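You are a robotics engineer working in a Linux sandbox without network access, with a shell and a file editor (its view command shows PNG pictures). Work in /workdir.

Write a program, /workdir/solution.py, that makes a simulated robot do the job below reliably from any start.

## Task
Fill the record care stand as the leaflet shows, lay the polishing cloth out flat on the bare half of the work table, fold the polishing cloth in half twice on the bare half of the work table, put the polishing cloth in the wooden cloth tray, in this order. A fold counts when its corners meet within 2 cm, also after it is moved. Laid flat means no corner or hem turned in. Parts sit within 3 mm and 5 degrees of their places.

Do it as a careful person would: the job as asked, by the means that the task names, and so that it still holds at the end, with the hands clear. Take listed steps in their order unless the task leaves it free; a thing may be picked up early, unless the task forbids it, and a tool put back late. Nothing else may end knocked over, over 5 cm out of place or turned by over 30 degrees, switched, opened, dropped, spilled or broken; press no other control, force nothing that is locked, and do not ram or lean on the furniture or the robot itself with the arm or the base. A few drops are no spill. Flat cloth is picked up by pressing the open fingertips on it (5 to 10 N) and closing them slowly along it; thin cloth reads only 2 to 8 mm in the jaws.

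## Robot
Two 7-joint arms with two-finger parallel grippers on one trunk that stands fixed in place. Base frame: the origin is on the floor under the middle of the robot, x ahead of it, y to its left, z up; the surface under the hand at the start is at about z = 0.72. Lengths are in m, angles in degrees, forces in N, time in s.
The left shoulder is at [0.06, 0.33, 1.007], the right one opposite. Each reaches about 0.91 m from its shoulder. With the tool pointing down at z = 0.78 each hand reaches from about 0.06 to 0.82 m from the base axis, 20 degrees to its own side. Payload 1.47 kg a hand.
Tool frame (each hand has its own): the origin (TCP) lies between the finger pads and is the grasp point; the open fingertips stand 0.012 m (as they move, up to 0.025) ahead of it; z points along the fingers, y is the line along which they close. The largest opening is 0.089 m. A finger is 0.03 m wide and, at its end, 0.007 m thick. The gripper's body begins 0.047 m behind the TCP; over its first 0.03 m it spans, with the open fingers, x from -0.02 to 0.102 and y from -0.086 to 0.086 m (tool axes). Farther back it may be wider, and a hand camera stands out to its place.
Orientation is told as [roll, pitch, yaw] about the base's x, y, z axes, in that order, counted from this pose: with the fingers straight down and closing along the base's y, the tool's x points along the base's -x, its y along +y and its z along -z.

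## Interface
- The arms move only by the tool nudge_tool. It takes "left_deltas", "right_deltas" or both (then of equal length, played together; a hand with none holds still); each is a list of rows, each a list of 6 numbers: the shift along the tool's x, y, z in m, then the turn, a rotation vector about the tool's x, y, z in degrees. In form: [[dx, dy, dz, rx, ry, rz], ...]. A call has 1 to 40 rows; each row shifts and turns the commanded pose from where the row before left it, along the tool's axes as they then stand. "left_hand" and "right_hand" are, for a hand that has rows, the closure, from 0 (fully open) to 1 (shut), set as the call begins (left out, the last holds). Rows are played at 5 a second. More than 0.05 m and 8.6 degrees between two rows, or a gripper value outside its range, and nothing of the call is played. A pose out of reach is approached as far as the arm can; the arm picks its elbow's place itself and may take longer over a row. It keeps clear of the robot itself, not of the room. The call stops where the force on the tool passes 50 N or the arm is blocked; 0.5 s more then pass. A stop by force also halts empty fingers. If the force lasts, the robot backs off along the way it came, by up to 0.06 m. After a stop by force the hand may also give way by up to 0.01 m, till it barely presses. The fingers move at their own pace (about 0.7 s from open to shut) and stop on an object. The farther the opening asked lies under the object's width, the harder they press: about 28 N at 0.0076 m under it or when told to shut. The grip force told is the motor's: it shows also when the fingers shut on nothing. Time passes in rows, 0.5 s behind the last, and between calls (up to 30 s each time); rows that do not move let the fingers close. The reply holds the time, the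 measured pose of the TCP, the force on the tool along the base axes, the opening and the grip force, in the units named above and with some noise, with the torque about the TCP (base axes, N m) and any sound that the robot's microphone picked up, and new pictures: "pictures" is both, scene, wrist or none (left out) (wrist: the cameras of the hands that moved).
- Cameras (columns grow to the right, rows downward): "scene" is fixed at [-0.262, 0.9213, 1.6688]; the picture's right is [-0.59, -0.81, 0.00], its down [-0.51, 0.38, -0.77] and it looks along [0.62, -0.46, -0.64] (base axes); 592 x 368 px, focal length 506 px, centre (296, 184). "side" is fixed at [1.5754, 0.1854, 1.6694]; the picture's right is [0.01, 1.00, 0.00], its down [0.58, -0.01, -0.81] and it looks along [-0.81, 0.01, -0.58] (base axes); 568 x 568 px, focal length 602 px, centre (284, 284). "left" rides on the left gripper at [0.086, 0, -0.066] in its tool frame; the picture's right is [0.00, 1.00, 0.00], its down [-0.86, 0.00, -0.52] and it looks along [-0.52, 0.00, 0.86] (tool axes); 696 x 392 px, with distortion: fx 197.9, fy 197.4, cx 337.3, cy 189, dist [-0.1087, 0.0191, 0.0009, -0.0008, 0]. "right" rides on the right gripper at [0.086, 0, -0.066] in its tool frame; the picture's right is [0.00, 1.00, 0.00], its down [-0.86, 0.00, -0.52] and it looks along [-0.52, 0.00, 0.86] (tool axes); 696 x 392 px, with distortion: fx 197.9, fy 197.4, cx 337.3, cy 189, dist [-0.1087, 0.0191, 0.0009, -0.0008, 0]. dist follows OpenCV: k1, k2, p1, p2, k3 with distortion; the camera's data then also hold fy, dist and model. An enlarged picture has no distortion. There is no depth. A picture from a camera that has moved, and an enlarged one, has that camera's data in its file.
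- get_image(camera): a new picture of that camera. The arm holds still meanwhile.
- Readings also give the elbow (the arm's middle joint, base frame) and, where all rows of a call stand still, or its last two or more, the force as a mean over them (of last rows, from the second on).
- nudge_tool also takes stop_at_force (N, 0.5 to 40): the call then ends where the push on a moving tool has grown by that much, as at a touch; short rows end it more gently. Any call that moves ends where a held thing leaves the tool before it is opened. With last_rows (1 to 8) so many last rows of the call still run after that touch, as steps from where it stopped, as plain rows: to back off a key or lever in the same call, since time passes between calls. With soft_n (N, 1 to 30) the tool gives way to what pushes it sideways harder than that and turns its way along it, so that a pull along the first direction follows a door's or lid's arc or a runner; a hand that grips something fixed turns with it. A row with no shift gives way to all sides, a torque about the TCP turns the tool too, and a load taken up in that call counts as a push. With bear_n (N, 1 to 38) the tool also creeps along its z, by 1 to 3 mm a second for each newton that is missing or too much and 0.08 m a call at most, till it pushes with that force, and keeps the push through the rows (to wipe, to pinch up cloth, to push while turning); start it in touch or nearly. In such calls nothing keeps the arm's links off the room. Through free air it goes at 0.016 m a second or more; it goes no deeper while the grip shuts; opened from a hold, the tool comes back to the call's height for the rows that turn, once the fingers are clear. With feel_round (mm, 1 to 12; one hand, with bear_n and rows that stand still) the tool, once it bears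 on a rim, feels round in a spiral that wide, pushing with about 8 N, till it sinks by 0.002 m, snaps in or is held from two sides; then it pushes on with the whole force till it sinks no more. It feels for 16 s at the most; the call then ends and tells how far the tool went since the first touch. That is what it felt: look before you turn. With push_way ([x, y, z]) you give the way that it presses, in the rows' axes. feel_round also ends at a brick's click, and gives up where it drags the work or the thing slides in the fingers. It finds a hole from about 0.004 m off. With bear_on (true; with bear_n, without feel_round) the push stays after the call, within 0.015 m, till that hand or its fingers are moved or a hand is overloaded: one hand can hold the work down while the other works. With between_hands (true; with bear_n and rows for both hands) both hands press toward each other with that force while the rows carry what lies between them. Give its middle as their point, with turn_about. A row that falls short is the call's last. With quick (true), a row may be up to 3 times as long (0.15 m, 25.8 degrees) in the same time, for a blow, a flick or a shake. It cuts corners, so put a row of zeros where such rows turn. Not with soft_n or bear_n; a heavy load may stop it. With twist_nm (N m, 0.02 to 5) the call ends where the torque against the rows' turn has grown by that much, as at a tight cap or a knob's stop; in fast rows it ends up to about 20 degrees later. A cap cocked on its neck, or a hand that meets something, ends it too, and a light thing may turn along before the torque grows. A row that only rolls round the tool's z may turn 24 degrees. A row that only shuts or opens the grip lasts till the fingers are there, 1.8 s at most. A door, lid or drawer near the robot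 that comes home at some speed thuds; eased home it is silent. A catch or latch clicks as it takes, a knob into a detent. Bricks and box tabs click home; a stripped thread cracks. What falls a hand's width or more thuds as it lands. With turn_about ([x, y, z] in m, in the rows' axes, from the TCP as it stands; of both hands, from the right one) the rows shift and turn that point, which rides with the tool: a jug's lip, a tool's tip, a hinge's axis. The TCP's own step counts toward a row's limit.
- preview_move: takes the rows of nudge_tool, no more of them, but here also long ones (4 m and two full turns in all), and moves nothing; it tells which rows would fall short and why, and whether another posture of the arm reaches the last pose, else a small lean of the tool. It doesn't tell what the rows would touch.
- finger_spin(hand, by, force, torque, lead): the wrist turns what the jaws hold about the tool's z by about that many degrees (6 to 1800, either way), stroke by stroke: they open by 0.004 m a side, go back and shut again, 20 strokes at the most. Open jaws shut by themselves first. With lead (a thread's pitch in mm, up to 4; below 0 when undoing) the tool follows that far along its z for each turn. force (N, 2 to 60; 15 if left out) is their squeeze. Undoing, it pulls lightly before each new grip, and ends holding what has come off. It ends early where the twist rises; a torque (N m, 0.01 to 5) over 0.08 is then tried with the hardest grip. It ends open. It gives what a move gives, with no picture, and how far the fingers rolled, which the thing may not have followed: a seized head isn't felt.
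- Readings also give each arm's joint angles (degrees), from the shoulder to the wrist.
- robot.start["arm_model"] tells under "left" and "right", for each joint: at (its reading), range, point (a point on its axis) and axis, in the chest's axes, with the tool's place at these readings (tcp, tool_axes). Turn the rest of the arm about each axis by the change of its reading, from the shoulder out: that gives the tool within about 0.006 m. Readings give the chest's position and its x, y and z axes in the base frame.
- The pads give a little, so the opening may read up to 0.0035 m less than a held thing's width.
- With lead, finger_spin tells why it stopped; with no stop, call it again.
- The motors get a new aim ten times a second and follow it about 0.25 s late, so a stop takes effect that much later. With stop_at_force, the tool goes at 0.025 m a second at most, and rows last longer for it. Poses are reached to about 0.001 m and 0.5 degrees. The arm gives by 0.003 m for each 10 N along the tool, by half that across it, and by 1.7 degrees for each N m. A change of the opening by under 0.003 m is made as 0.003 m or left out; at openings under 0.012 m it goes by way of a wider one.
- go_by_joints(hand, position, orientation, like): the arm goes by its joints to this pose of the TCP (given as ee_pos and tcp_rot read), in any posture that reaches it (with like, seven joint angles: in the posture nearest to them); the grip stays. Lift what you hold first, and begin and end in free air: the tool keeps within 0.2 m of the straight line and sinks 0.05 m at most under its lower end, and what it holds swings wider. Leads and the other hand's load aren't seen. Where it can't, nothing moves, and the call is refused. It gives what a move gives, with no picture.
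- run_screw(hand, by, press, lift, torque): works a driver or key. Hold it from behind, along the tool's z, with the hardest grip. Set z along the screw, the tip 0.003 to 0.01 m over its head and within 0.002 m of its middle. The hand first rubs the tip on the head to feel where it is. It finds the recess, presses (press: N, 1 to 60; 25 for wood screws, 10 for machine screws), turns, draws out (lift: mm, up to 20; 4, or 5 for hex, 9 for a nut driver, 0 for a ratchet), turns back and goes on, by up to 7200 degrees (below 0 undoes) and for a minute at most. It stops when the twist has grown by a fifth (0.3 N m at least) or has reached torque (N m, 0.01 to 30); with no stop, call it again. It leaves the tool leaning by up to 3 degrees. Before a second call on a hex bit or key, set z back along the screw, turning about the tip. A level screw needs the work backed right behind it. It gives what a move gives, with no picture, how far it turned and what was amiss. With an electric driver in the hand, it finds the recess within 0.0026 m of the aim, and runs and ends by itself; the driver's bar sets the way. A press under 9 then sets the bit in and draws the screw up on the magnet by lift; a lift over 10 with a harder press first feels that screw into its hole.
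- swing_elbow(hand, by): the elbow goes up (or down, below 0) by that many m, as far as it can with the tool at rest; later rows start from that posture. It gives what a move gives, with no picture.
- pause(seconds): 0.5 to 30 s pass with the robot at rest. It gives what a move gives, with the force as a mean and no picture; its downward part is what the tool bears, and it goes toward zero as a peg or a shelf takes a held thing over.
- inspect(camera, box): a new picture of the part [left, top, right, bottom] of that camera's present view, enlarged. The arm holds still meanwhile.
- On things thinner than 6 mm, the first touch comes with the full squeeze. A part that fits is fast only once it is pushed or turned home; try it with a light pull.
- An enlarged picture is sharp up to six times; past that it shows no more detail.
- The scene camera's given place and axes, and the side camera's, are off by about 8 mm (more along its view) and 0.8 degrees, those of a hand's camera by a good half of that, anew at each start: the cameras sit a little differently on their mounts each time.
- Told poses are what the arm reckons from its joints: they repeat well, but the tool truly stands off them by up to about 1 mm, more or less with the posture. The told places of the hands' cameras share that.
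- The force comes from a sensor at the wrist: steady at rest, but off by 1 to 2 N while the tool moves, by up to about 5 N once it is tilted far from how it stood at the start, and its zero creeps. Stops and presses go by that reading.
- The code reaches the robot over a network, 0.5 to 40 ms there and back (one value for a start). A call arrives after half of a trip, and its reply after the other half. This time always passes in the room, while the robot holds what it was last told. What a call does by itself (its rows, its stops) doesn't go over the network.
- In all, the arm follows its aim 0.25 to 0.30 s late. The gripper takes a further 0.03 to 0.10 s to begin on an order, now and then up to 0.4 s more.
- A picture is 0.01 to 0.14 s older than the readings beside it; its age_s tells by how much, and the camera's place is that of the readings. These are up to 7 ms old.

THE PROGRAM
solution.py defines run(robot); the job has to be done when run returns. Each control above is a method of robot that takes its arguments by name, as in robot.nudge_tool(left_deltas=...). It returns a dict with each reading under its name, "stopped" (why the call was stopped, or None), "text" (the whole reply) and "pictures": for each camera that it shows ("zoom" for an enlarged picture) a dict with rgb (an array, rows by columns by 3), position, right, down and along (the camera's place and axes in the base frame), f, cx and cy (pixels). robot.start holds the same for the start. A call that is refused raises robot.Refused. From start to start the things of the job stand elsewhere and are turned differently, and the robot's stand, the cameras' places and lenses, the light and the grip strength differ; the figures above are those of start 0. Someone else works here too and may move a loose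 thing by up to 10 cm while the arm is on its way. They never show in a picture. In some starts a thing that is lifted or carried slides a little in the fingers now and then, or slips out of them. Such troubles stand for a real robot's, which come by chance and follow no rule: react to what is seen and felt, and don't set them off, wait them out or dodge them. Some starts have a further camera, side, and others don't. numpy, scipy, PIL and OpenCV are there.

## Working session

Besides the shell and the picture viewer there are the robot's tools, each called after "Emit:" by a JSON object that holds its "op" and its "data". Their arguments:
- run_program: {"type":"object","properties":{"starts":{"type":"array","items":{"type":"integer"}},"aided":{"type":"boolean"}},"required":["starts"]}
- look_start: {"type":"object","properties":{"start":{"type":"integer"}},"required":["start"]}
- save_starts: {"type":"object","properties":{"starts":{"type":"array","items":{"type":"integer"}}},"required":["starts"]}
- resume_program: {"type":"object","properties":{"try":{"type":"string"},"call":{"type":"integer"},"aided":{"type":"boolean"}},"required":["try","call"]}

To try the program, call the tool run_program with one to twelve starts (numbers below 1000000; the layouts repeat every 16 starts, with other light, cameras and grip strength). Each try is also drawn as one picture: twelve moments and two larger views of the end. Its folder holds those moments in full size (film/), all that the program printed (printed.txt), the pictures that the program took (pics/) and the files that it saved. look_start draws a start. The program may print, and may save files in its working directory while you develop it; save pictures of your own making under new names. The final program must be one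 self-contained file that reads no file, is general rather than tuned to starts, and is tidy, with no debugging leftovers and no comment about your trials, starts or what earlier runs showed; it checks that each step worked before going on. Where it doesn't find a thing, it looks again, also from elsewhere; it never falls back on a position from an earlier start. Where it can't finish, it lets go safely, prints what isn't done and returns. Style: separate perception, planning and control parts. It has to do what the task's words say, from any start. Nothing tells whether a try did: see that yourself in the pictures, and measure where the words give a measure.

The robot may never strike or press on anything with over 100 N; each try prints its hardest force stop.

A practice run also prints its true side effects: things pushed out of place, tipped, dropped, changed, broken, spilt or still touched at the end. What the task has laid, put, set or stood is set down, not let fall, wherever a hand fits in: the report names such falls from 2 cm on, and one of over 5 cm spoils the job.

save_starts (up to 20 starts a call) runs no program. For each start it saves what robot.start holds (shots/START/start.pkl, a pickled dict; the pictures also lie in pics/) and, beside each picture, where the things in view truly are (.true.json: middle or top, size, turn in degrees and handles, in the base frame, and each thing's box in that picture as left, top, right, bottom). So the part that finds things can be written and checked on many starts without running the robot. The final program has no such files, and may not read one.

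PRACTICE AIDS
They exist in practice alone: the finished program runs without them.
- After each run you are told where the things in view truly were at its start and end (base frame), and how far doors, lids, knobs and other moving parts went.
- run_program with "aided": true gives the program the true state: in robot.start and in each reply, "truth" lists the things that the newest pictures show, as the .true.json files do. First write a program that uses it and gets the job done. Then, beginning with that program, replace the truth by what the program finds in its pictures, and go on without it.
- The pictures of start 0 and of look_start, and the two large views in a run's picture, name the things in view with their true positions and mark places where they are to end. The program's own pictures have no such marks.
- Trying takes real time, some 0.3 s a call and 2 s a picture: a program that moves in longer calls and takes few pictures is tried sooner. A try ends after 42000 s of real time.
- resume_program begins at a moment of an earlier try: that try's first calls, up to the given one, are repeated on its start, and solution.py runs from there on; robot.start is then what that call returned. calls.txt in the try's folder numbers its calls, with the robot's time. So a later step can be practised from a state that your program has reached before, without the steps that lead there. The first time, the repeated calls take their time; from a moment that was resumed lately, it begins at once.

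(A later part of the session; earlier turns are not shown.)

```bash
cd /workdir && cat src/i_cloth.py
```

```text
# ======================================================================================
# The job, steps 2 to 4: the cloth
# ======================================================================================

RESTING = {"left": Pose([0.34, 0.58, 1.05], tool_axes(0, 0, 80)), "right": Pose([0.36, -0.36, 1.05], tool_axes(0, 0, -50))}
BENCH_LOOKS = (([0.07, 0.0, 0.42], 0), ([0.20, 0.10, 0.33], 25), ([0.03, 0.14, 0.44], 10))
BOTH = ("left", "right")


class Bench:
    """The bare strip of table between the board and the tray, and the hands' moves over it. Places are given
    in its frame: from the middle of its near edge, x into the table, y to the left, z up from the top."""

    def __init__(self, rig, board):
        self.rig = rig
        self.board = board
        self.frame = Pose(at_height(board.world([-0.2, -0.33, 0]), TABLE_Z), board.axes)
        self.tray = None
        self.width = 0.0
        self.holding = set()
        self.free_torques = {}

    def survey(self):
        """Finds the table's edge and the tray, and centres the frame between the tray and the board."""
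        for eye, yaw in BENCH_LOOKS:
            self.bring_camera(eye, [0.12, 0, 0], yaw)
            view = self.rig.look("left", self.frame.world([[x, y, 0] for x in (-0.08, 0.3) for y in (-0.5, 0.25)]))
            edge = find_table_edge(view, self.board)
            self.tray = edge and find_tray(view, edge)
            if self.tray:
                right, left = edge.local(self.tray.skin(0.05))[:, 1].max(), edge.local(self.board.skin(0.05))[:, 1].min()
                self.frame, self.width = edge.carrying(Pose([0, (left + right) / 2, 0])), left - right
                return
        raise Unfinished("the table's edge and the wooden cloth tray weren't found")

    # ---- looking ----

    def bring_camera(self, eye, target, yaw):
        pose = look_pose("left", self.frame.world(eye), self.frame.world(target), heading(self.frame.axes[:, 0]) + yaw)
        self.travel({"left": pose}, 0.16, {"left": 0.0})

    def view(self, look=0):
        eye, yaw = BENCH_LOOKS[look]
        self.bring_camera(eye, [0.2, 0, 0], yaw)
        return self.rig.look("left", self.frame.world([[x, y, 0] for x in (-0.03, 0.38) for y in (-0.27, 0.27)]))

    # ---- moving ----

    def move(self, paths, *pace, **options):
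        stopped = self.rig.move(paths, *pace, **options)
        if stopped:
            raise Setback(stopped)

    def tip(self, side):
        return self.frame.local(fingertips(self.rig.pose(side), self.rig.gap(side)))

    def travel(self, goals, height, gaps=None):
        """Takes hands to their goals, with the TCP at least so high over the table on the way."""
        paths = {}
        for side, goal in goals.items():
            ends = [within_reach(side, Pose(at_height(pose.at, max(pose.at[2], TABLE_Z + height)), pose.axes))
                    for pose in (self.rig.pose(side), goal)]
            paths[side] = [ends[0], *between(side, *ends), goal]
        longest = max(map(len, paths.values()))
        self.move({side: [path[round(k * (len(path) - 1) / (longest - 1))] for k in range(longest)] for side, path in paths.items()},
                  0.22, gaps, 1)

    def rest(self, *sides):
        self.travel({side: RESTING[side] for side in sides}, 0.2)

    def lead(self, tracks, speed, stance=None, tilts=None, way=AHEAD, **options):
        """Leads the fingertips of each hand along its track, upright or in a stance.
        tilts are, for each point of the tracks, how far the hand leans along way, ahead of its fingertips."""
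        paths, hinge = {}, self.frame.axes @ np.cross(UP, way)
        for side, track in tracks.items():
            pose, paths[side] = self.rig.pose(side), []
            for point, tilt in zip(self.frame.world(track), np.zeros(len(track)) if tilts is None else tilts):
                axes = upright(side, pose, point) if stance is None else self.frame.axes @ stance.axes(side)
                paths[side].append(tip_pose(side, point, turned(np.radians(tilt) * hinge) @ axes))
        return self.rig.move(paths, speed, **options)

    def touch(self, poses, gap, force, clear=0.004):
        """Brings the fingertips down at each hand's pose till they bear on the cloth."""
        over = {side: pose.shifted(UP * 0.035) for side, pose in poses.items()}
        if len(poses) == 2:
            room = max(0.26 - apart(*(pose.at for pose in poses.values())), 0) / 2 * self.frame.axes[:, 1]
            over = {side: pose.shifted(SIDES[side] * room) for side, pose in over.items()}
        self.travel(over, 0.09, dict.fromkeys(poses, gap))
        self.move({side: [pose.shifted(UP * 0.03), pose.shifted(UP * clear)] for side, pose in poses.items()}, 0.07, rest=2)
        self.free_torques = {side: self.rig.torque(side) for side in poses}
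        self.bear(list(poses), force)

    def bear(self, sides, force):
        for _ in range(4):
            self.rig.hold(sides, 2, bear_n=force)
            if all(self.rig.force(side)[2] > 0.5 * force for side in sides):
                return
        raise Setback("the fingertips don't bear on the cloth")

    def imbalance(self, side):
        """The torque by which one fingertip bears more than the other."""
        return (self.rig.torque(side) - self.free_torques[side])[0]

    def level(self, sides, gap=None, spread=0.0):
        """Rolls hands that bear on the cloth so that both fingertips press alike. Meanwhile the fingers go to
        the opening gap, and the hands move apart by spread each."""
        rows = {side: [[*map(float, SIDES[side] * spread * self.frame.axes[:, 1] @ self.rig.pose(side).axes),
                        float(np.clip(3.0 * self.imbalance(side), -0.7, 0.7)), 0.0, 0.0], [0.0] * 6, [0.0] * 6] for side in sides}
        self.rig.play(rows, None if gap is None else dict.fromkeys(sides, gap), bear_n=PINCH_FORCE)

    def pinch(self, poses, opening, clear=0.004, spread=0.0):
        """Presses the open fingertips on the cloth and shuts them along it."""
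        sides = list(poses)
        self.touch(poses, opening, PINCH_FORCE, clear)
        self.level(sides, spread=spread)
        for _ in range(3):
            if max(abs(self.imbalance(side)) for side in sides) < 0.15 * PINCH_FORCE * opening:
                break
            self.level(sides)
        self.holding.update(sides)
        for gap in np.arange(opening - 0.008, 0.02, -0.008):
            self.level(sides, gap)
        self.level(sides, 0.0)
        if min(self.rig.gap(side) for side in sides) < 0.0013:
            raise Setback("the fingers have shut on nothing")

    def open(self, sides, gap):
        self.rig.hold(sides, 2, gap)
        self.holding.difference_update(sides)

    def let_go(self, sides, gap=0.04, sweep=(0, 0, 0)):
        """Opens the fingers where they are, sweeps them aside and lifts them out of the cloth."""
        self.open(sides, gap)
        paths = {}
        for side in sides:
            pose = self.rig.pose(side)
            tip = fingertips(pose) + self.frame.axes @ sweep
            paths[side] = [tip_pose(side, tip, pose.axes), tip_pose(side, tip + UP * 0.06, upright(side, pose, tip))]
        self.move(paths, 0.1, rest=0)

    def put_down(self):
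        """Brings whatever the hands hold low over the strip, and lets go of it there."""
        if self.holding:
            middle = np.mean([self.tip(side) for side in self.holding], axis=0)
            track = np.array([at_height(middle, max(middle[2], 0.06)), [0.27, 0, 0.06], [0.27, 0, 0.025]])
            self.lead({side: track + (self.tip(side) - middle) * LEFTWARD for side in self.holding}, 0.12, rest=1)
            self.let_go(list(self.holding))

    def press(self, points):
        """Presses each hand's shut fingers on the cloth at its point."""
        self.touch({side: tip_pose(side, self.frame.world(point), self.frame.axes @ WIDE.axes(side)) for side, point in points.items()},
                   0.0, 4)

    def shift_cloth(self, start, goal):
        """Presses the left hand's open fingers on the cloth and slides and turns it from one pose to another."""
        turn = wrapped(heading(goal.axes[:, 0]) - heading(start.axes[:, 0]))
        shift = self.frame.world(goal.at) - self.frame.world(start.at)
        pose = pinch_pose("left", self.frame.world(start.at), heading(self.frame.carrying(start).axes[:, 1]), 0.08, 110 - turn / 2)
        if pose is None:
            raise Setback("the cloth is out of reach")
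        self.touch({"left": pose}, 0.08, 5)
        pose = self.rig.pose("left")
        self.rig.move({"left": [Pose(pose.at + shift, about_up(turn) @ pose.axes)]}, 0.07, rest=1, bear_n=5)
        self.move({"left": [within_reach("left", self.rig.pose("left").shifted(UP * 0.05))]}, 0.15, rest=0)

    def slide(self, shifts):
        """Slides the hands that press on the cloth, each by its shift, and lifts them off."""
        ends = {side: fingertips(self.rig.pose(side)) + self.frame.axes @ shift for side, shift in shifts.items()}
        self.rig.move({side: [tip_pose(side, end, self.rig.pose(side).axes)] for side, end in ends.items()}, 0.07, rest=1, bear_n=4)
        self.move({side: [within_reach(side, self.rig.pose(side).shifted(UP * 0.05))] for side in shifts}, 0.15, rest=0)


class ClothWork:
    """Lays the cloth flat, folds it twice and puts it in the tray."""

    def __init__(self, rig, bench):
        self.rig = rig
        self.bench = bench

    def observe(self, looks=(0,), height=0.0015):
        if "right" not in self.bench.holding:
            self.bench.rest("right")
        return Outline([self.bench.view(look) for look in looks], self.bench.frame, height)

    def carry(self, tracks, speed, *posture, **options):
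        """Leads the hands that hold the cloth, and makes sure that they still do."""
        stopped = self.bench.lead(tracks, speed, *posture, **options)
        if stopped:
            raise Setback(stopped)

    def carry_both(self, track, span, speed, *posture):
        """Leads both hands along a track, so far apart along the bench's y."""
        self.carry({side: np.array(track) + [0, sign * span / 2, 0] for side, sign in SIDES.items()}, speed, *posture)

    def span(self):
        return apart(self.bench.tip("left"), self.bench.tip("right"))

    def midway(self):
        return (self.bench.tip("left") + self.bench.tip("right")) / 2

    # ---- laying flat ----

    def draw_out(self, outline):
        """Lifts a heap by a corner and lays it out toward the tray in a long shape. The right hand keeps hold."""
        bench = self.bench
        pinches = [spike_pinch("right", bench.frame, point + 0.025 * inward, heading(inward) + 90, 0.03)
                   for point, inward, _ in outline.spikes() if point[0] > 0.01]
        pinches = [pose for pose in pinches if pose is not None]
        if not pinches:
            raise Setback("no corner of the cloth is within reach")
        bench.rest("left")
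        bench.pinch({"right": pinches[0]}, 0.03, 0.007)
        self.carry({"right": [bench.tip("right") + UP * 0.1, [0.14, 0.06, 0.40], [0.14, 0.08, 0.40], [0.14, 0.02, 0.34],
                              [0.15, -0.2, 0.1], [0.15, -0.31, 0.05]]}, 0.17)

    def spread_from_held(self):
        """Takes a second point of the outline with the left hand, stretches the cloth and combs it over the table's edge."""
        bench, held = self.bench, self.bench.tip("right")
        spike = side_spike(self.observe(), held)
        pose = spike and spike_pinch("left", bench.frame, spike[0] + 0.028 * unit(spike[1] + unit(at_height(held - spike[0], 0))),
                                     heading(held - spike[0]), 0.04)
        if pose is None:
            raise Setback("the cloth shows no second place to take it by")
        bench.pinch({"left": pose}, 0.04, 0.005)
        self.carry({side: [at_height(bench.tip(side), 0.08)] for side in BOTH}, 0.15)
        self.carry_both([[0.08, 0, 0.33]], self.span() - 0.01, 0.17)
        bench.lead({side: [[0.08, sign * 0.17, 0.33]] for side, sign in SIDES.items()}, 0.05, rest=0, stop_at_force=2.5)
        self.carry_both([[-0.05, 0, 0.33], [-0.05, 0, 0.2], [0.04, 0, 0.08], [0.14, 0, 0.04], [0.29, 0, 0.03], [0.3, 0, 0.015]],
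                        self.span() - 0.006, 0.17)
        bench.let_go(BOTH)

    def lay_by_far_hem(self, pinches):
        """Lifts the cloth by its far hem and combs it over the table's edge, which opens the near hem."""
        self.bench.pinch(pinches, CREASE_OPENING)
        self.carry_both([self.midway() + [-0.01, 0, 0.05], [0.05, 0, 0.25], [-0.05, 0, 0.26], [-0.05, 0, 0.15], [0.04, 0, 0.06],
                         [0.26, 0, 0.025], [0.27, 0, 0.015]], self.span() - 0.002, 0.15, WIDE)
        self.bench.let_go(BOTH)

    def lay_by_near_hem(self, pinches):
        """Lifts the cloth by its near hem and lays it down toward the robot till that hem hangs over the table's edge.
        One hand after the other lets go and presses on the far part, and then both draw the hem back over the edge."""
        bench = self.bench
        bench.pinch(pinches, CREASE_OPENING)
        span = self.span() - 0.002
        self.carry_both([self.midway() + [0.01, 0, 0.05], [0.2, 0, 0.2], [0.28, 0, 0.25], [0.315, 0, 0.25]], span, 0.15, WIDE)
        self.carry_both([[0.31, 0, 0.232], [0.27, 0, 0.222], [0.23, 0, 0.207], [0.19, 0, 0.18], [0.08, 0, 0.06], [0.03, 0, 0.028],
                         [-0.012, 0, 0.022], [-0.014, 0, 0.008]], span, 0.12, WIDE)
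        for side, sign in SIDES.items():
            bench.let_go([side], 0.03, [-0.012, 0, 0])
            bench.press({side: [0.15, sign * 0.13, 0]})
        bench.slide(dict.fromkeys(BOTH, AHEAD * 0.11))

    def pull_in(self, outline):
        """Slides cloth that hangs over the table's edge onto the table."""
        self.bench.press({"left": outline.centre + AHEAD * 0.04})
        self.bench.slide({"left": np.array([np.clip(0.33 - outline.points[:, 0].max(), 0.02, 0.08), -outline.centre[1], 0])})

    def lay_flat(self):
        """Works on the cloth till it lies flat, and returns its pose."""
        last = None
        for _ in range(self.rounds):
            try:
                outline = self.observe()
                square = fit_oblong(outline, (CLOTH_SIDE, CLOTH_SIDE))
                self.report(outline, square)
                near, far = (hem_pinches(self.bench.frame, outline, facing) for facing in (180, 0))
                if outline.points[:, 0].min() < 0.001 and last != "in":
                    last = "in"
                    self.pull_in(outline)
                elif is_flat(outline, square):
                    return square
                elif near:
                    last = "near"
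                    self.lay_by_near_hem(near)
                elif far:
                    last = "far"
                    self.lay_by_far_hem(far)
                else:
                    last = "out"
                    self.draw_out(self.observe((0, 1)))
                    self.spread_from_held()
            except Setback:
                self.bench.put_down()
        raise Unfinished("the polishing cloth doesn't lie flat")

    # ---- folding ----

    def fold(self, middle, width, stance):
        """Lifts the cloth by its middle line, so that it hangs in half, and combs it over the table's edge as it lays it down."""
        bench = self.bench
        pinches = paired_pinches(bench.frame, middle, width, stance)
        if not pinches:
            raise Setback("the cloth's middle line is out of reach")
        bench.pinch(pinches, CREASE_OPENING, spread=0.0003 + 0.3 * stance.rise)
        self.peek('pinched')
        span, lane = self.span() - 0.001, self.midway() * LEFTWARD + stance.rise * UP
        self.carry_both([self.midway() + UP * 0.06, self.midway() + UP * 0.16, lane + [-0.04, 0, 0.16]], span, 0.15, stance)
        self.peek('hang')
        self.carry_both(lane + [[-0.04, 0, 0.06], [0.0, 0, 0.03], [0.05, 0, 0.012], [0.16, 0, 0.005]], span, 0.12, stance)
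        self.peek('laid')
        bench.open(BOTH, 0.018)
        if stance is WIDE:
            self.carry_both(lane + [[0.165, 0, 0.014], [0.183, 0, 0.012], [0.191, 0, 0.0015]], span, 0.06, stance)
        self.carry({side: [bench.tip(side) + UP * 0.05, at_height(bench.tip(side) * AHEAD + lane + sign * 0.14 * LEFTWARD, 0.11)]
                    for side, sign in SIDES.items()}, 0.15, stance)

    def put_away(self, packet):
        """Takes the folded cloth by the crease that faces the tray and draws it over the rim into the tray."""
```

```bash
cd /workdir && cat src/g_control.py src/z_run.py src/a_head.py src/b_things.py
```

```text
# ======================================================================================
# Control: moving the hands and taking pictures
# ======================================================================================

class Setback(Exception):
    """A step didn't work, but may work when it is tried again."""


class Unfinished(Exception):
    """The job can't be carried on."""


class Rig:
    """The robot, with its latest readings. Poses are in the base frame."""

    def __init__(self, robot):
        self.robot = robot
        self.readings = dict(robot.start)
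        self.lenses = robot.start["pictures"]
        self.cameras = {name: Camera() for name in self.lenses}

    def call(self, control, **arguments):
        reply = getattr(self.robot, control)(**arguments)
        self.readings.update(reply)
        return reply

    def pose(self, side):
        return Pose(self.readings[f"{side}_ee_pos"], tool_axes(*self.readings[f"{side}_tcp_rot"]))

    def gap(self, side):
        return self.readings[f"{side}_finger_gap"]

    def force(self, side):
        return np.array(self.readings[f"{side}_wrist_force"])

    def torque(self, side):
        """The torque on the tool, about its own axes."""
        return np.array(self.readings[f"{side}_wrist_torque"]) @ self.pose(side).axes

    def move(self, paths, speed=0.2, gaps=None, rest=2, **options):
        """Moves each hand of paths through its waypoints (as many for each), starting and ending gently.
        gaps are openings to take as the move begins. Returns why the move was stopped, or None."""
        tracks = {side: [self.pose(side), *path] for side, path in paths.items()}
        legs = np.max([[max(np.linalg.norm(b.at - a.at) * 5 / speed, np.linalg.norm(a.turn_to(b)) / 7.5) + 1e-6
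                        for a, b in zip(track, track[1:])] for track in tracks.values()], axis=0)
        marks = np.r_[0, np.cumsum(legs)]
        count = int(np.ceil(marks[-1])) + (2 if marks[-1] > 1 else 0)
        paces = np.minimum(np.minimum(np.arange(count) + 1, count - np.arange(count)) / 3, 1)
        places = np.interp(np.cumsum(paces) / paces.sum() * marks[-1], marks, np.arange(len(marks)))
        rows = {}
        for side, track in tracks.items():
            legs_reached = np.minimum(places.astype(int), len(track) - 2)
            poses = [track[0], *(track[leg].toward(track[leg + 1], place - leg) for leg, place in zip(legs_reached, places))]
            rows[side] = [[*map(float, a.local(b.at)), *map(float, a.turn_to(b))] for a, b in zip(poses, poses[1:])]
        stopped = self.play({side: rows[side] + [[0.0] * 6] * rest for side in rows}, gaps, **options)
        if not stopped and any(np.linalg.norm(self.pose(side).at - path[-1].at) > 0.02 for side, path in paths.items()):
            return "the arm fell short of its goal"
        return stopped

    def play(self, rows, gaps=None, **options):
        closures = {f"{side}_hand": float(np.clip(1 - gap / WIDEST_GAP, 0, 1)) for side, gap in (gaps or {}).items()}
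        for first in range(0, len(next(iter(rows.values()))), 40):
            deltas = {f"{side}_deltas": side_rows[first:first + 40] for side, side_rows in rows.items()}
            stopped = self.call("nudge_tool", **deltas, **closures, **options)["stopped"]
            if stopped:
                return stopped
            closures = {}
        return None

    def hold(self, sides, rows=2, gap=None, **options):
        """Keeps the hands still for some rows, while their fingers go to the opening gap if one is given."""
        return self.play({side: [[0.0] * 6] * rows for side in sides}, None if gap is None else dict.fromkeys(sides, gap), **options)

    def settle(self, side, goal):
        """Takes out what is left sideways between the hand and a goal that it has nearly reached."""
        for _ in range(3):
            if apart(self.pose(side).at, goal.at) < 0.0006:
                break
            self.move({side: [goal]}, speed=0.05, rest=1)

    def take_posture(self, side, position, yaw):
        """Goes by the joints to a pose in free air, with the elbow up and the last joint on its outer side."""
        joints = [0, 0, 0, 90, 0, 90, -135]
        self.call("go_by_joints", hand=side, position=position, orientation=[0, 0, yaw], like=joints)

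    def look(self, name, points=None):
        """A view from a camera, enlarged to the given points, or of all that it sees."""
        lens = self.lenses[name]
        size = np.array(lens["rgb"].shape[1::-1])
        low, high = np.zeros(2), size
        if points is not None:
            camera = (self.pose(name).carrying(HAND_CAMERA) if name in SIDES
                      else Pose(lens["position"], np.c_[lens["right"], lens["down"], lens["along"]]))
            seen = camera.local(points)
            pixels = seen[:, :2] / np.maximum(seen[:, 2:], 0.02)
            squared = np.minimum((pixels ** 2).sum(axis=1, keepdims=True), 4.0)
            k1, k2 = lens.get("dist", (0, 0))[:2]
            pixels = np.clip(pixels * (1 + k1 * squared + k2 * squared ** 2) * lens["f"] + [lens["cx"], lens["cy"]], 0, size)
            half = size / 2 * np.clip((np.ptp(pixels, axis=0) / size).max(), 0.17, 1.0)
            middle = np.clip((pixels.min(axis=0) + pixels.max(axis=0)) / 2, half, size - half)
            low, high = middle - half, middle + half
        picture = self.call("inspect", camera=name, box=[int(round(edge)) for edge in (*low, *high)])["pictures"]["zoom"]
        hands = [Body(hand_shape(self.gap(side), side != name), self.pose(side).at, self.pose(side).axes) for side in SIDES]
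        return View(picture, self.cameras[name], hands)
def run(robot):
    rig = Rig(robot)
    rig.move({"right": [Pose(PARKED["right"][0], tool_axes(0, 0, PARKED["right"][1]))]})
    rig.take_posture("left", *PARKED["left"])
    StandWork(rig).fill()
"""Fill the record care stand, then lay the polishing cloth flat, fold it twice and put it in its tray.

The file has five parts: geometry, what is known of the things, perception, planning and control,
followed by the steps of the job. Lengths are in m and angles in degrees unless a comment says otherwise.
"""

import itertools
from dataclasses import dataclass

import cv2
import numpy as np
from scipy import ndimage
from scipy.spatial.transform import Rotation

# ======================================================================================
# What is known of the things: their sizes and colours, and the leaflet's steps
# ======================================================================================

TABLE_Z = 0.72
TABLE = Body(Shape(boxes=[(0, 2000, -2000, 2000, -50, 0)]), (0, 0, TABLE_Z))

BOARD = Shape(boxes=[(-150, 150, -120, 120, 0, 28)], frames=[(-149.2, 149.2, -119.3, 119.3, 28)])
BOARD_Z = TABLE_Z + BOARD.height

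# The stand's x points from the trough to the wells, its y from the pins to the wells.
STAND = Shape(
    cylinders=[(22, -72, 3, 9, 24), (-28, -24, 3, 9, 23.5)],
    boxes=[(-55, 55, -108, 108, 0, 7.5), (2, 55, 5, 108, 0, 24), (-16, 1, 5, 108, 0, 17.5), (-55, -46, 5, 108, 0, 17.5),
           (-46, -16, 5, 10.5, 0, 17.5), (-46, -16, 102.5, 108, 0, 17.5), (-50, -14, -99, -63, 0, 13.8)],
    rims=[(28, 80, 18.8, 23.6), (28, 28, 12.4, 23.6), (-32, -81, 15.8, 13.8), (-32, -81, 19.5, 13.8),
          (22, -72, 2.4, 23.8), (-28, -24, 2.5, 23.2)],
    frames=[(-55, 55, -108.3, 108.3, 7.2), (2, 55, 5, 108, 23.6), (-46.1, -15.9, 10.4, 102.6, 17.3)],
    spots={"walnut": [(10, -40, 12, 8), (30, -90, 10, 8), (-25, -48, 8, 8), (28, 51, 6, 24), (-8, 40, 4, 18)]})
STAND_FLOOR = 0.008

# The room behind the stand is kept free: the leaflet leans there. In the stand's frame.
LEAFLET = Shape(boxes=[(76, 300, -330, 330, -28, 50), (92, 300, -330, 330, 50, 130), (112, 300, -330, 330, 130, 250)])


@dataclass(frozen=True, eq=False)
class Part:
    """A part of the stand. seat is its place in the stand's frame and depth how far it sinks into or over
    its holder. Each of its holds, the best first, is a width and the fingertips' height above its foot.
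    A part that isn't round is taken across its x, at one of the given shifts along its y."""
    name: str
    shape: Shape
    seat: tuple
    depth: float
    holds: tuple
    shifts: tuple = ()

    @property
    def is_round(self):
        return not self.shifts


PARTS = (
    Part("record wash bottle",
         Shape(cylinders=[(0, 0, 17.9, 0, 75), (0, 0, 10.1, 81, 105)],
               rims=[(0, 0, 17.85, 0.5), (0, 0, 17.9, 20), (0, 0, 17.9, 65.7), (0, 0, 10.1, 81), (0, 0, 10.1, 104)],
               spots={"blue": [(0, 0, 14.5, 79), (0, 0, 18, 70), (0, 0, 18, 10)]}),
         seat=(0.028, 0.080), depth=0.016, holds=((0.036, 0.045),)),
    Part("stylus fluid vial",
         Shape(cylinders=[(0, 0, 11.45, 0, 41), (0, 0, 7.9, 46, 64)],
               rims=[(0, 0, 11.45, 0.5), (0, 0, 11.45, 10.2), (0, 0, 11.45, 35), (0, 0, 7.9, 46), (0, 0, 7.9, 62.7)],
               spots={"green": [(0, 0, 9.8, 43.5), (0, 0, 11.5, 38.5), (0, 0, 11.5, 5)]}),
         seat=(0.028, 0.028), depth=0.016, holds=((0.023, 0.022), (0.023, 0.029), (0.016, 0.047))),
    Part("record weight",
         Shape(cylinders=[(0, 0, 27.5, 0, 14), (0, 0, 15.6, 17.4, 36)],
               rims=[(0, 0, 27.3, 14), (0, 0, 15.6, 17.4), (0, 0, 15.6, 35)],
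               spots={"steel": [(0, 0, 22, 16), (0, 0, 10, 36), (0, 0, 4, 36)]}),
         seat=(0.022, -0.072), depth=0.016, holds=((0.032, 0.020),)),
    Part("single adaptor",
         Shape(cylinders=[(0, 0, 18.85, 0, 12.6)],
               rims=[(0, 0, 18.85, 0), (0, 0, 18.85, 12.6), (0, 0, 3.45, 12.6), (0, 0, 3.45, 0)],
               spots={"yellow": [(0, 0, 15, 13), (0, 0, 8, 13), (0, 0, 15, 0), (0, 0, 8, 0)]}),
         seat=(-0.028, -0.024), depth=0.016, holds=((0.038, 0.003),)),
    Part("velvet record brush",
         Shape(boxes=[(-13.6, 13.6, -44.4, 44.4, 0, 29.5)],
               frames=[(-13.2, 13.2, -44, 44, 0.6), (-13.3, 13.3, -44.1, 44.1, 9.8), (-13.1, 13.1, -44.2, 44.2, 29.1)],
               spots={"beech": [(0, -34, 7, 30), (0, 0, 8, 30), (0, 34, 7, 30)],
                      "velvet": [(x, y, 0, 5) for x in (-8, 0, 8) for y in (-44.2, 44.2)]}),
         seat=(-0.031, 0.0565), depth=0.010, holds=((0.028, 0.014), (0.028, 0.018)),
         shifts=(0, -0.008, 0.008, -0.016, 0.016, -0.022, 0.022)),
    Part("bubble level",
         Shape(cylinders=[(0, 0, 14.7, 0, 17.8)],
               rims=[(0, 0, 14.6, 0.5), (0, 0, 13.1, 18), (0, 0, 4.8, 18)],
               spots={"lime": [(0, 0, 10.5, 18), (0, 0, 8, 18)]}),
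         seat=(-0.032, -0.081), depth=0.006, holds=((0.030, 0.0085),)),
)

TRAY = Shape(boxes=[(-112.5, 112.5, -112.5, 112.5, 0, 5), (-112.5, -107.5, -112.5, 112.5, 0, 21.5), (107.5, 112.5, -112.5, 112.5, 0, 21.5),
                    (-112.5, 112.5, -112.5, -107.5, 0, 21.5), (-112.5, 112.5, 107.5, 112.5, 0, 21.5)],
             frames=[(-111.5, 111.5, -111.5, 111.5, 21.5), (-112, 112, -112, 112, 0.5), (-107, 107, -107, 107, 5.5)])
TRAY_FLOOR = 0.005
TRAY_ROOM = 0.215

CLOTH_SIDE = 0.315

CREAM = np.array([1.0, 0.955, 0.845])

# Green over red and blue over red of each colour, once the board's top is balanced to CREAM.
COLOURS = {
    "blue": ((1.1, 9.0), (1.35, 9.0)),
    "green": ((1.3, 9.0), (0.5, 2.2)),
    "lime": ((1.02, 1.3), (0.0, 0.58)),
    "yellow": ((0.70, 0.99), (0.0, 0.38)),
    "steel": ((0.92, 1.12), (0.895, 1.3)),
    "beech": ((0.80, 0.90), (0.53, 0.71)),
    "velvet": ((0.1, 0.62), (0.2, 0.9)),
    "walnut": ((0.58, 0.88), (0.30, 0.785)),
}

WIDEST_GAP = 0.089
SHOULDERS = {"left": np.array([0.06, 0.33, 1.007]), "right": np.array([0.06, -0.33, 1.007])}
SIDES = {"left": 1.0, "right": -1.0}
HAND_CAMERA = Pose([0.086, 0.0, -0.066], np.c_[[0, 1, 0], [-0.855, 0, -0.518], [-0.518, 0, 0.855]])


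def fingertip_reach(gap):
    """Tool z of the fingertips at an opening: the fingers swing on links and reach farther as they shut."""
    return float(np.sqrt(0.055 ** 2 - (gap / 2 - 0.009) ** 2) - 0.030)


def hand_shape(gap, whole=True):
    """The gripper in the tool's frame: fingers, links and body, and if whole also camera, cable box and wrist."""
    tip, half, links = 1000 * fingertip_reach(gap), 500 * gap, 58 + 310 * gap
    boxes = [(-8, 8, -links, links, -80, -48), (-26, 26, -52, 52, -110, -47)]
    for low, high, wide, thick in ((0, 9, 16, 9), (9, 22, 16, 16), (22, 39, 16, 23), (39, 50, 11, 30), (50, 72, 10, 35)):
        boxes += [(-wide, wide, half, half + thick, tip - high, tip - low),
                  (-wide, wide, -half - thick, -half, tip - high, tip - low)]
    if not whole:
        return Shape(boxes=boxes)
    return Shape(boxes=[*boxes, (68, 110, -17, 17, -102, -46), (30, 80, -10, 10, -130, -90), (-60, -30, -18, 18, -135, -85)],
                 cylinders=[(0, 0, 50, -260, -110)])
```

```bash
cd /workdir && cat src/d_cloth.py src/e_plan.py
```

```text
# ======================================================================================
# Perception: the table's edge, the tray and the cloth
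# ======================================================================================

def find_table_edge(view, board):
    """A frame on the table's near edge beside the board, with its x into the table, or None."""
    plan = Plan(Pose(at_height(board.world([-0.15, -0.3, 0]), TABLE_Z), board.axes), 0.3, 0.002)
    wood = plan.of(view, 2 * view.tones[..., 0] - view.tones[..., 2])
    known = ndimage.binary_erosion(plan.known(view), iterations=3)
    rise = known * ndimage.gaussian_filter(wood, (1, 2), order=(1, 0))
    rows, columns = np.arange(len(rise)), np.flatnonzero(known.sum(axis=0) > 60)[::3]
    if len(columns) < 30:
        return None
    slopes = np.arange(-0.3, 0.301, 0.01)
    lines = np.round(rows[:, None, None] + slopes[:, None] * (columns - len(rise) // 2)).astype(int)
    merits = np.percentile(rise[np.clip(lines, 0, len(rise) - 1), columns], 40, axis=-1)
    if merits.max() < 0.03:
        return None
    near = np.clip(lines[np.unravel_index(merits.argmax(), merits.shape)] + np.arange(-2, 3)[:, None], 0, len(rise) - 1)
    weights = np.maximum(rise[near, columns], 0) ** 2
    points = plan.cells[near, columns]
    slope, offset = np.polyfit(points[..., 1].ravel(), points[..., 0].ravel(), 1, w=np.sqrt(weights).ravel())
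    return plan.frame.carrying(Pose([offset, 0, 0], about_up(-np.degrees(np.arctan(slope)))))


def fit_tray(view, guess):
    """The tray as the view shows it near a guess, or None."""
    guesses = [Body(TRAY, guess.at, guess.axes @ about_up(turn)) for turn in range(-5, 6)]
    return locate([view], guesses, 0.014, (), 0.35)


def find_tray(view, edge):
    """The tray, as a dark square on the table, or None."""
    plan = Plan(edge.carrying(Pose([0.42, -0.25, 0.012])), 0.5, 0.005)
    redness = view.tones[..., 0] - 1.5 * view.tones[..., 1]
    pose = find_pattern(view, redness, plan, lambda deep, wide, _: (deep < 0.113) & (wide < 0.113))
    return pose and fit_tray(view, pose)


def yellowness(view):
    """How yellow each pixel is, in a measure by which wood and all greys are alike."""
    red, green, blue = np.moveaxis(np.log(cv2.GaussianBlur(view.rgb, (0, 0), 1.0) + 4.0), -1, 0)
    return (green - blue) + 2 * (green - red)


class Outline:
    """What all the views show as covered by the cloth, at some height over the bench and in the bench's frame."""

    def __init__(self, views, bench, height=0.0015):
        self.middle = np.array([0.16, 0.0, 0.0])
        self.plan = Plan(bench.carrying(Pose(self.middle + UP * height)), 0.42, 0.0012)
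        seen, bare = False, False
        for view in views:
            tint, known = self.plan.of(view, yellowness(view)), self.plan.known(view)
            if known.any():
                seen, bare = seen | known, bare | (known & (tint < np.percentile(tint[known], 25) + 0.22))
        covered = np.broadcast_to(seen & ~bare, self.plan.cells.shape[:2]).astype(np.uint8)
        covered = cv2.morphologyEx(covered, cv2.MORPH_CLOSE, np.ones((3, 3), np.uint8))
        contours = cv2.findContours(covered, cv2.RETR_EXTERNAL, cv2.CHAIN_APPROX_NONE)[0]
        contour = max(contours, key=cv2.contourArea, default=np.zeros((1, 1, 2), np.int32))
        inside = cv2.drawContours(np.zeros_like(covered), [contour], 0, 1, cv2.FILLED)
        self.area = float(inside.sum()) * self.plan.step ** 2
        self.is_whole = bool((seen | ~ndimage.binary_dilation(inside, iterations=2)).all())
        self.centre = self.middle + (self.plan.cells[inside > 0].mean(axis=0) if self.area else 0)
        self.gaps = self.plan.step * (cv2.distanceTransform(1 - inside, cv2.DIST_L2, 5) - cv2.distanceTransform(inside, cv2.DIST_L2, 5))
        self.points = self.evenly_spaced(self.middle + self.plan.cells[contour[:, 0, 1], contour[:, 0, 0]])
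        ahead = np.roll(self.points, -5, axis=0) - np.roll(self.points, 5, axis=0)
        self.normals = unit(np.cross(ahead, UP))
        if ((self.points - self.centre) * self.normals).sum() < 0:
            self.points, self.normals = self.points[::-1], -self.normals[::-1]

    @staticmethod
    def evenly_spaced(points):
        """Points 1 mm apart along a closed line."""
        points = ndimage.gaussian_filter1d(points, 1.0, axis=0, mode="wrap")
        lengths = np.r_[0, np.cumsum(np.linalg.norm(np.diff(points, axis=0), axis=1))]
        return np.c_[tuple(np.interp(np.arange(0, lengths[-1] + 1e-4, 0.001), lengths, values) for values in points.T)]

    def gap(self, points):
        """How far each point lies outside the outline; below zero inside it."""
        cells = (np.atleast_2d(points) - self.middle - self.plan.cells[0, 0]) / self.plan.step
        return ndimage.map_coordinates(self.gaps, cells[:, :2].T, order=1, mode="nearest")

    def spikes(self, arm=25):
        """The outline's outward corners, the sharpest first: each as its place, the way inward and its angle."""
        before, after = (unit(np.roll(self.points, shift, axis=0) - self.points) for shift in (arm, -arm))
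        angles = np.degrees(np.arctan2(np.cross(after, before)[:, 2], (after * before).sum(axis=1))) % 360
        sharpest = np.flatnonzero((angles == ndimage.minimum_filter1d(angles, 2 * arm + 1, mode="wrap")) & (angles < 140))
        return [(self.points[k], unit(before[k] + after[k]), angles[k]) for k in sharpest[np.argsort(angles[sharpest])]]


def fit_oblong(outline, size):
    """The pose of an oblong of this size (along its x and y) that has as much of the outline on its sides as can be."""
    half, best, most = np.array(size) / 2, None, -np.inf
    places = np.arange(-0.1, 0.1001, 0.002)[:, None]
    for yaw in np.arange(-45, 45, 1.5):
        axes = about_up(yaw)
        points, normals = (outline.points[::4] - outline.centre) @ axes, outline.normals[::4] @ axes
        shift, merit = np.zeros(3), 0.0
        for k in (0, 1):
            facing = np.where(np.abs(normals[:, k]) > 0.96, np.sign(normals[:, k]), np.nan)
            merits = (np.abs(points[:, k] - places - facing * half[k]) < 0.004).sum(axis=1)
            merits = merits - 0.5 * (np.abs(points[:, k] - places) > half[k] + 0.008).sum(axis=1)
            shift[k], merit = places[merits.argmax(), 0], merit + merits.max()
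        if merit > most:
            best, most = Pose(outline.centre + axes @ shift, axes), merit

    def residuals(change):
        pose = best.carrying(Pose([*change[:2], 0], about_up(change[2])))
        misses = np.abs(pose.local(outline.points)[:, :2]) - half
        return misses.max(axis=1), np.ones(len(misses))

    for scale in (0.003, 0.002):
        change = solve(lambda change: (residuals(change)[0] / scale, residuals(change)[1]), np.array([0.005, 0.005, 2.0]), 1.0)
        best = best.carrying(Pose([*change[:2], 0], about_up(change[2])))
    return best
# ======================================================================================
# Planning: what the arms reach, how to take a part and which way to go
# ======================================================================================

ARM_LENGTH = 0.638
WRIST_LENGTH = 0.247


def stretch(side, pose):
    """How far the arm has to stretch from its shoulder for a pose of the tool."""
    along = pose.axes[:, 2]
    wrist = pose.at - WRIST_LENGTH * along - SHOULDERS[side]
    return float(np.hypot(wrist @ along, np.linalg.norm(np.cross(wrist, along)) - 0.076))


def tool_yaw(axes):
    return heading(axes[:, 1]) - 90.0


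def wrist_turn(side, pose):
    """The tool's yaw, counted outward from the line of the arm. The last joint's stop lies at zero."""
    return (SIDES[side] * (tool_yaw(pose.axes) - heading(pose.at - SHOULDERS[side])) + 20.0) % 360.0 - 20.0


def reachable(side, pose):
    return stretch(side, pose) < ARM_LENGTH and 12 <= wrist_turn(side, pose) <= 215


def is_cramped(side, pose):
    """Whether the wrist is so near the shoulder that the elbow is at its stop."""
    return np.linalg.norm(pose.at - WRIST_LENGTH * pose.axes[:, 2] - SHOULDERS[side]) < 0.215


def within_reach(side, pose):
    """The pose, with the fingers leaning away from the shoulder, or toward it, as much as the arm needs to get there."""
    hinge = np.cross(unit(at_height(pose.at - SHOULDERS[side], 0)), UP) * (-1 if is_cramped(side, pose) else 1)
    for lean in range(0, 61):
        leaned = Pose(pose.at, turned(hinge * np.radians(lean)) @ pose.axes)
        if stretch(side, leaned) < ARM_LENGTH - 0.004 and not is_cramped(side, leaned):
            break
    return leaned


def yaw_for(side, point, turn):
    """The tool's yaw that has the wrist turned by so much at a point."""
    return heading(point - SHOULDERS[side]) + SIDES[side] * turn


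def look_pose(side, eye, target, yaw):
    """A pose of the tool that has its camera at eye, and target in the part of the picture that the gripper leaves free."""
    ahead = np.degrees(np.arctan2((target - eye) @ about_up(yaw)[:, 0], eye[2] - target[2]))
    axes = tool_axes(0, np.clip(14.0 - ahead, -30, 15), yaw)
    return within_reach(side, Pose(eye - axes @ HAND_CAMERA.at, axes))


def clearances(points, obstacles):
    """The least distance of the points from each obstacle."""
    return np.array([obstacle.distance(points).min() for obstacle in obstacles])


def between(side, start, goal, spacing=0.03):
    """Poses from start (left out) to goal, along which the wrist doesn't pass its stop."""
    swing = SIDES[side] * (wrist_turn(side, goal) - wrist_turn(side, start))
    swing += wrapped(heading(goal.at - SHOULDERS[side]) - heading(start.at - SHOULDERS[side]))
    unswung = Pose(goal.at, about_up(-swing) @ goal.axes)
    count = 1 + int(max(np.linalg.norm(goal.at - start.at) / spacing, abs(swing) / 15))
    poses = [(share, start.toward(unswung, share)) for share in np.linspace(0, 1, count + 1)[1:]]
    return [Pose(pose.at, about_up(share * swing) @ pose.axes) for share, pose in poses]


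def route(side, start, goal, skin, obstacles, margin):
    """Waypoints up, across and down, as low as keeps the skin (points in the tool's frame) off the obstacles."""
    for floor in np.arange(min(start.at[2], goal.at[2]), 1.1, 0.008):
        ends = [Pose(at_height(pose.at, max(pose.at[2], floor)), pose.axes) for pose in (start, goal)]
        across = [ends[0], *between(side, *ends)]
        if all(clearances(pose.world(skin), obstacles).min() > margin for pose in across):
            break
    return [*across, goal]


@dataclass
class Grasp:
    """pose is the tool's pose relative to the part; width is the part's width between the fingers."""
    pose: Pose
    width: float

    @property
    def opening(self):
        return self.width + 0.014

    @property
    def release(self):
        return self.width + 0.006


def grasp_choices(part):
    """All the ways to take an upright part from above, each with a cost for being less sure."""
    for rank, (width, height) in enumerate(part.holds):
        for pitch in (0, -4, -8, -12, -16, -20, -25, 8, 16):
            lean = np.radians(abs(pitch))
            for yaw in range(0, 360, 6) if part.is_round else (90, 270):
                axes = tool_axes(0, pitch, yaw)
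                for shift in part.shifts or (0.0,):
                    pad = np.array([0, shift, height + 0.016 * np.sin(lean) + 0.005 * np.cos(lean)])
                    at = pad - axes[:, 2] * (fingertip_reach(width) - 0.005)
                    yield Grasp(Pose(at, axes), width), 4 * rank + 0.4 * abs(pitch) + 150 * abs(shift)


def plan_grasp(side, part, origin, destination, obstacles):
    """The grasp that leaves the hand the most room both where the part is and where it goes, or None."""
    skins, best, least = {}, None, np.inf
    wanted = np.array([0.003 if obstacle.shape is STAND else 0.011 for obstacle in obstacles])
    choices = [(grasp, cost + 0.02 * abs(wrist_turn(side, destination.carrying(grasp.pose)) - 45))
               for grasp, cost in grasp_choices(part)]
    for grasp, cost in sorted(choices, key=lambda choice: choice[1]):
        if cost >= least:
            break
        ends = [origin.carrying(grasp.pose), destination.carrying(grasp.pose)]
        if not all(reachable(side, end.shifted(UP * rise)) for end in ends for rise in (0, 0.05)):
            continue
        if grasp.width not in skins:
            skins[grasp.width] = [hand_shape(gap).skin(0.009) for gap in (grasp.opening, grasp.release)]
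        rooms = np.array([clearances(np.vstack([end.world(skin), end.world(skin) + UP * 0.025]), obstacles)
                          for end, skin in zip(ends, skins[grasp.width])])
        cost += (0.3 * (1000 * np.maximum(wanted - rooms, 0)) ** 2).sum()
        if rooms.min() > -0.001 and cost < least:
            best, least = grasp, cost
    return best
```

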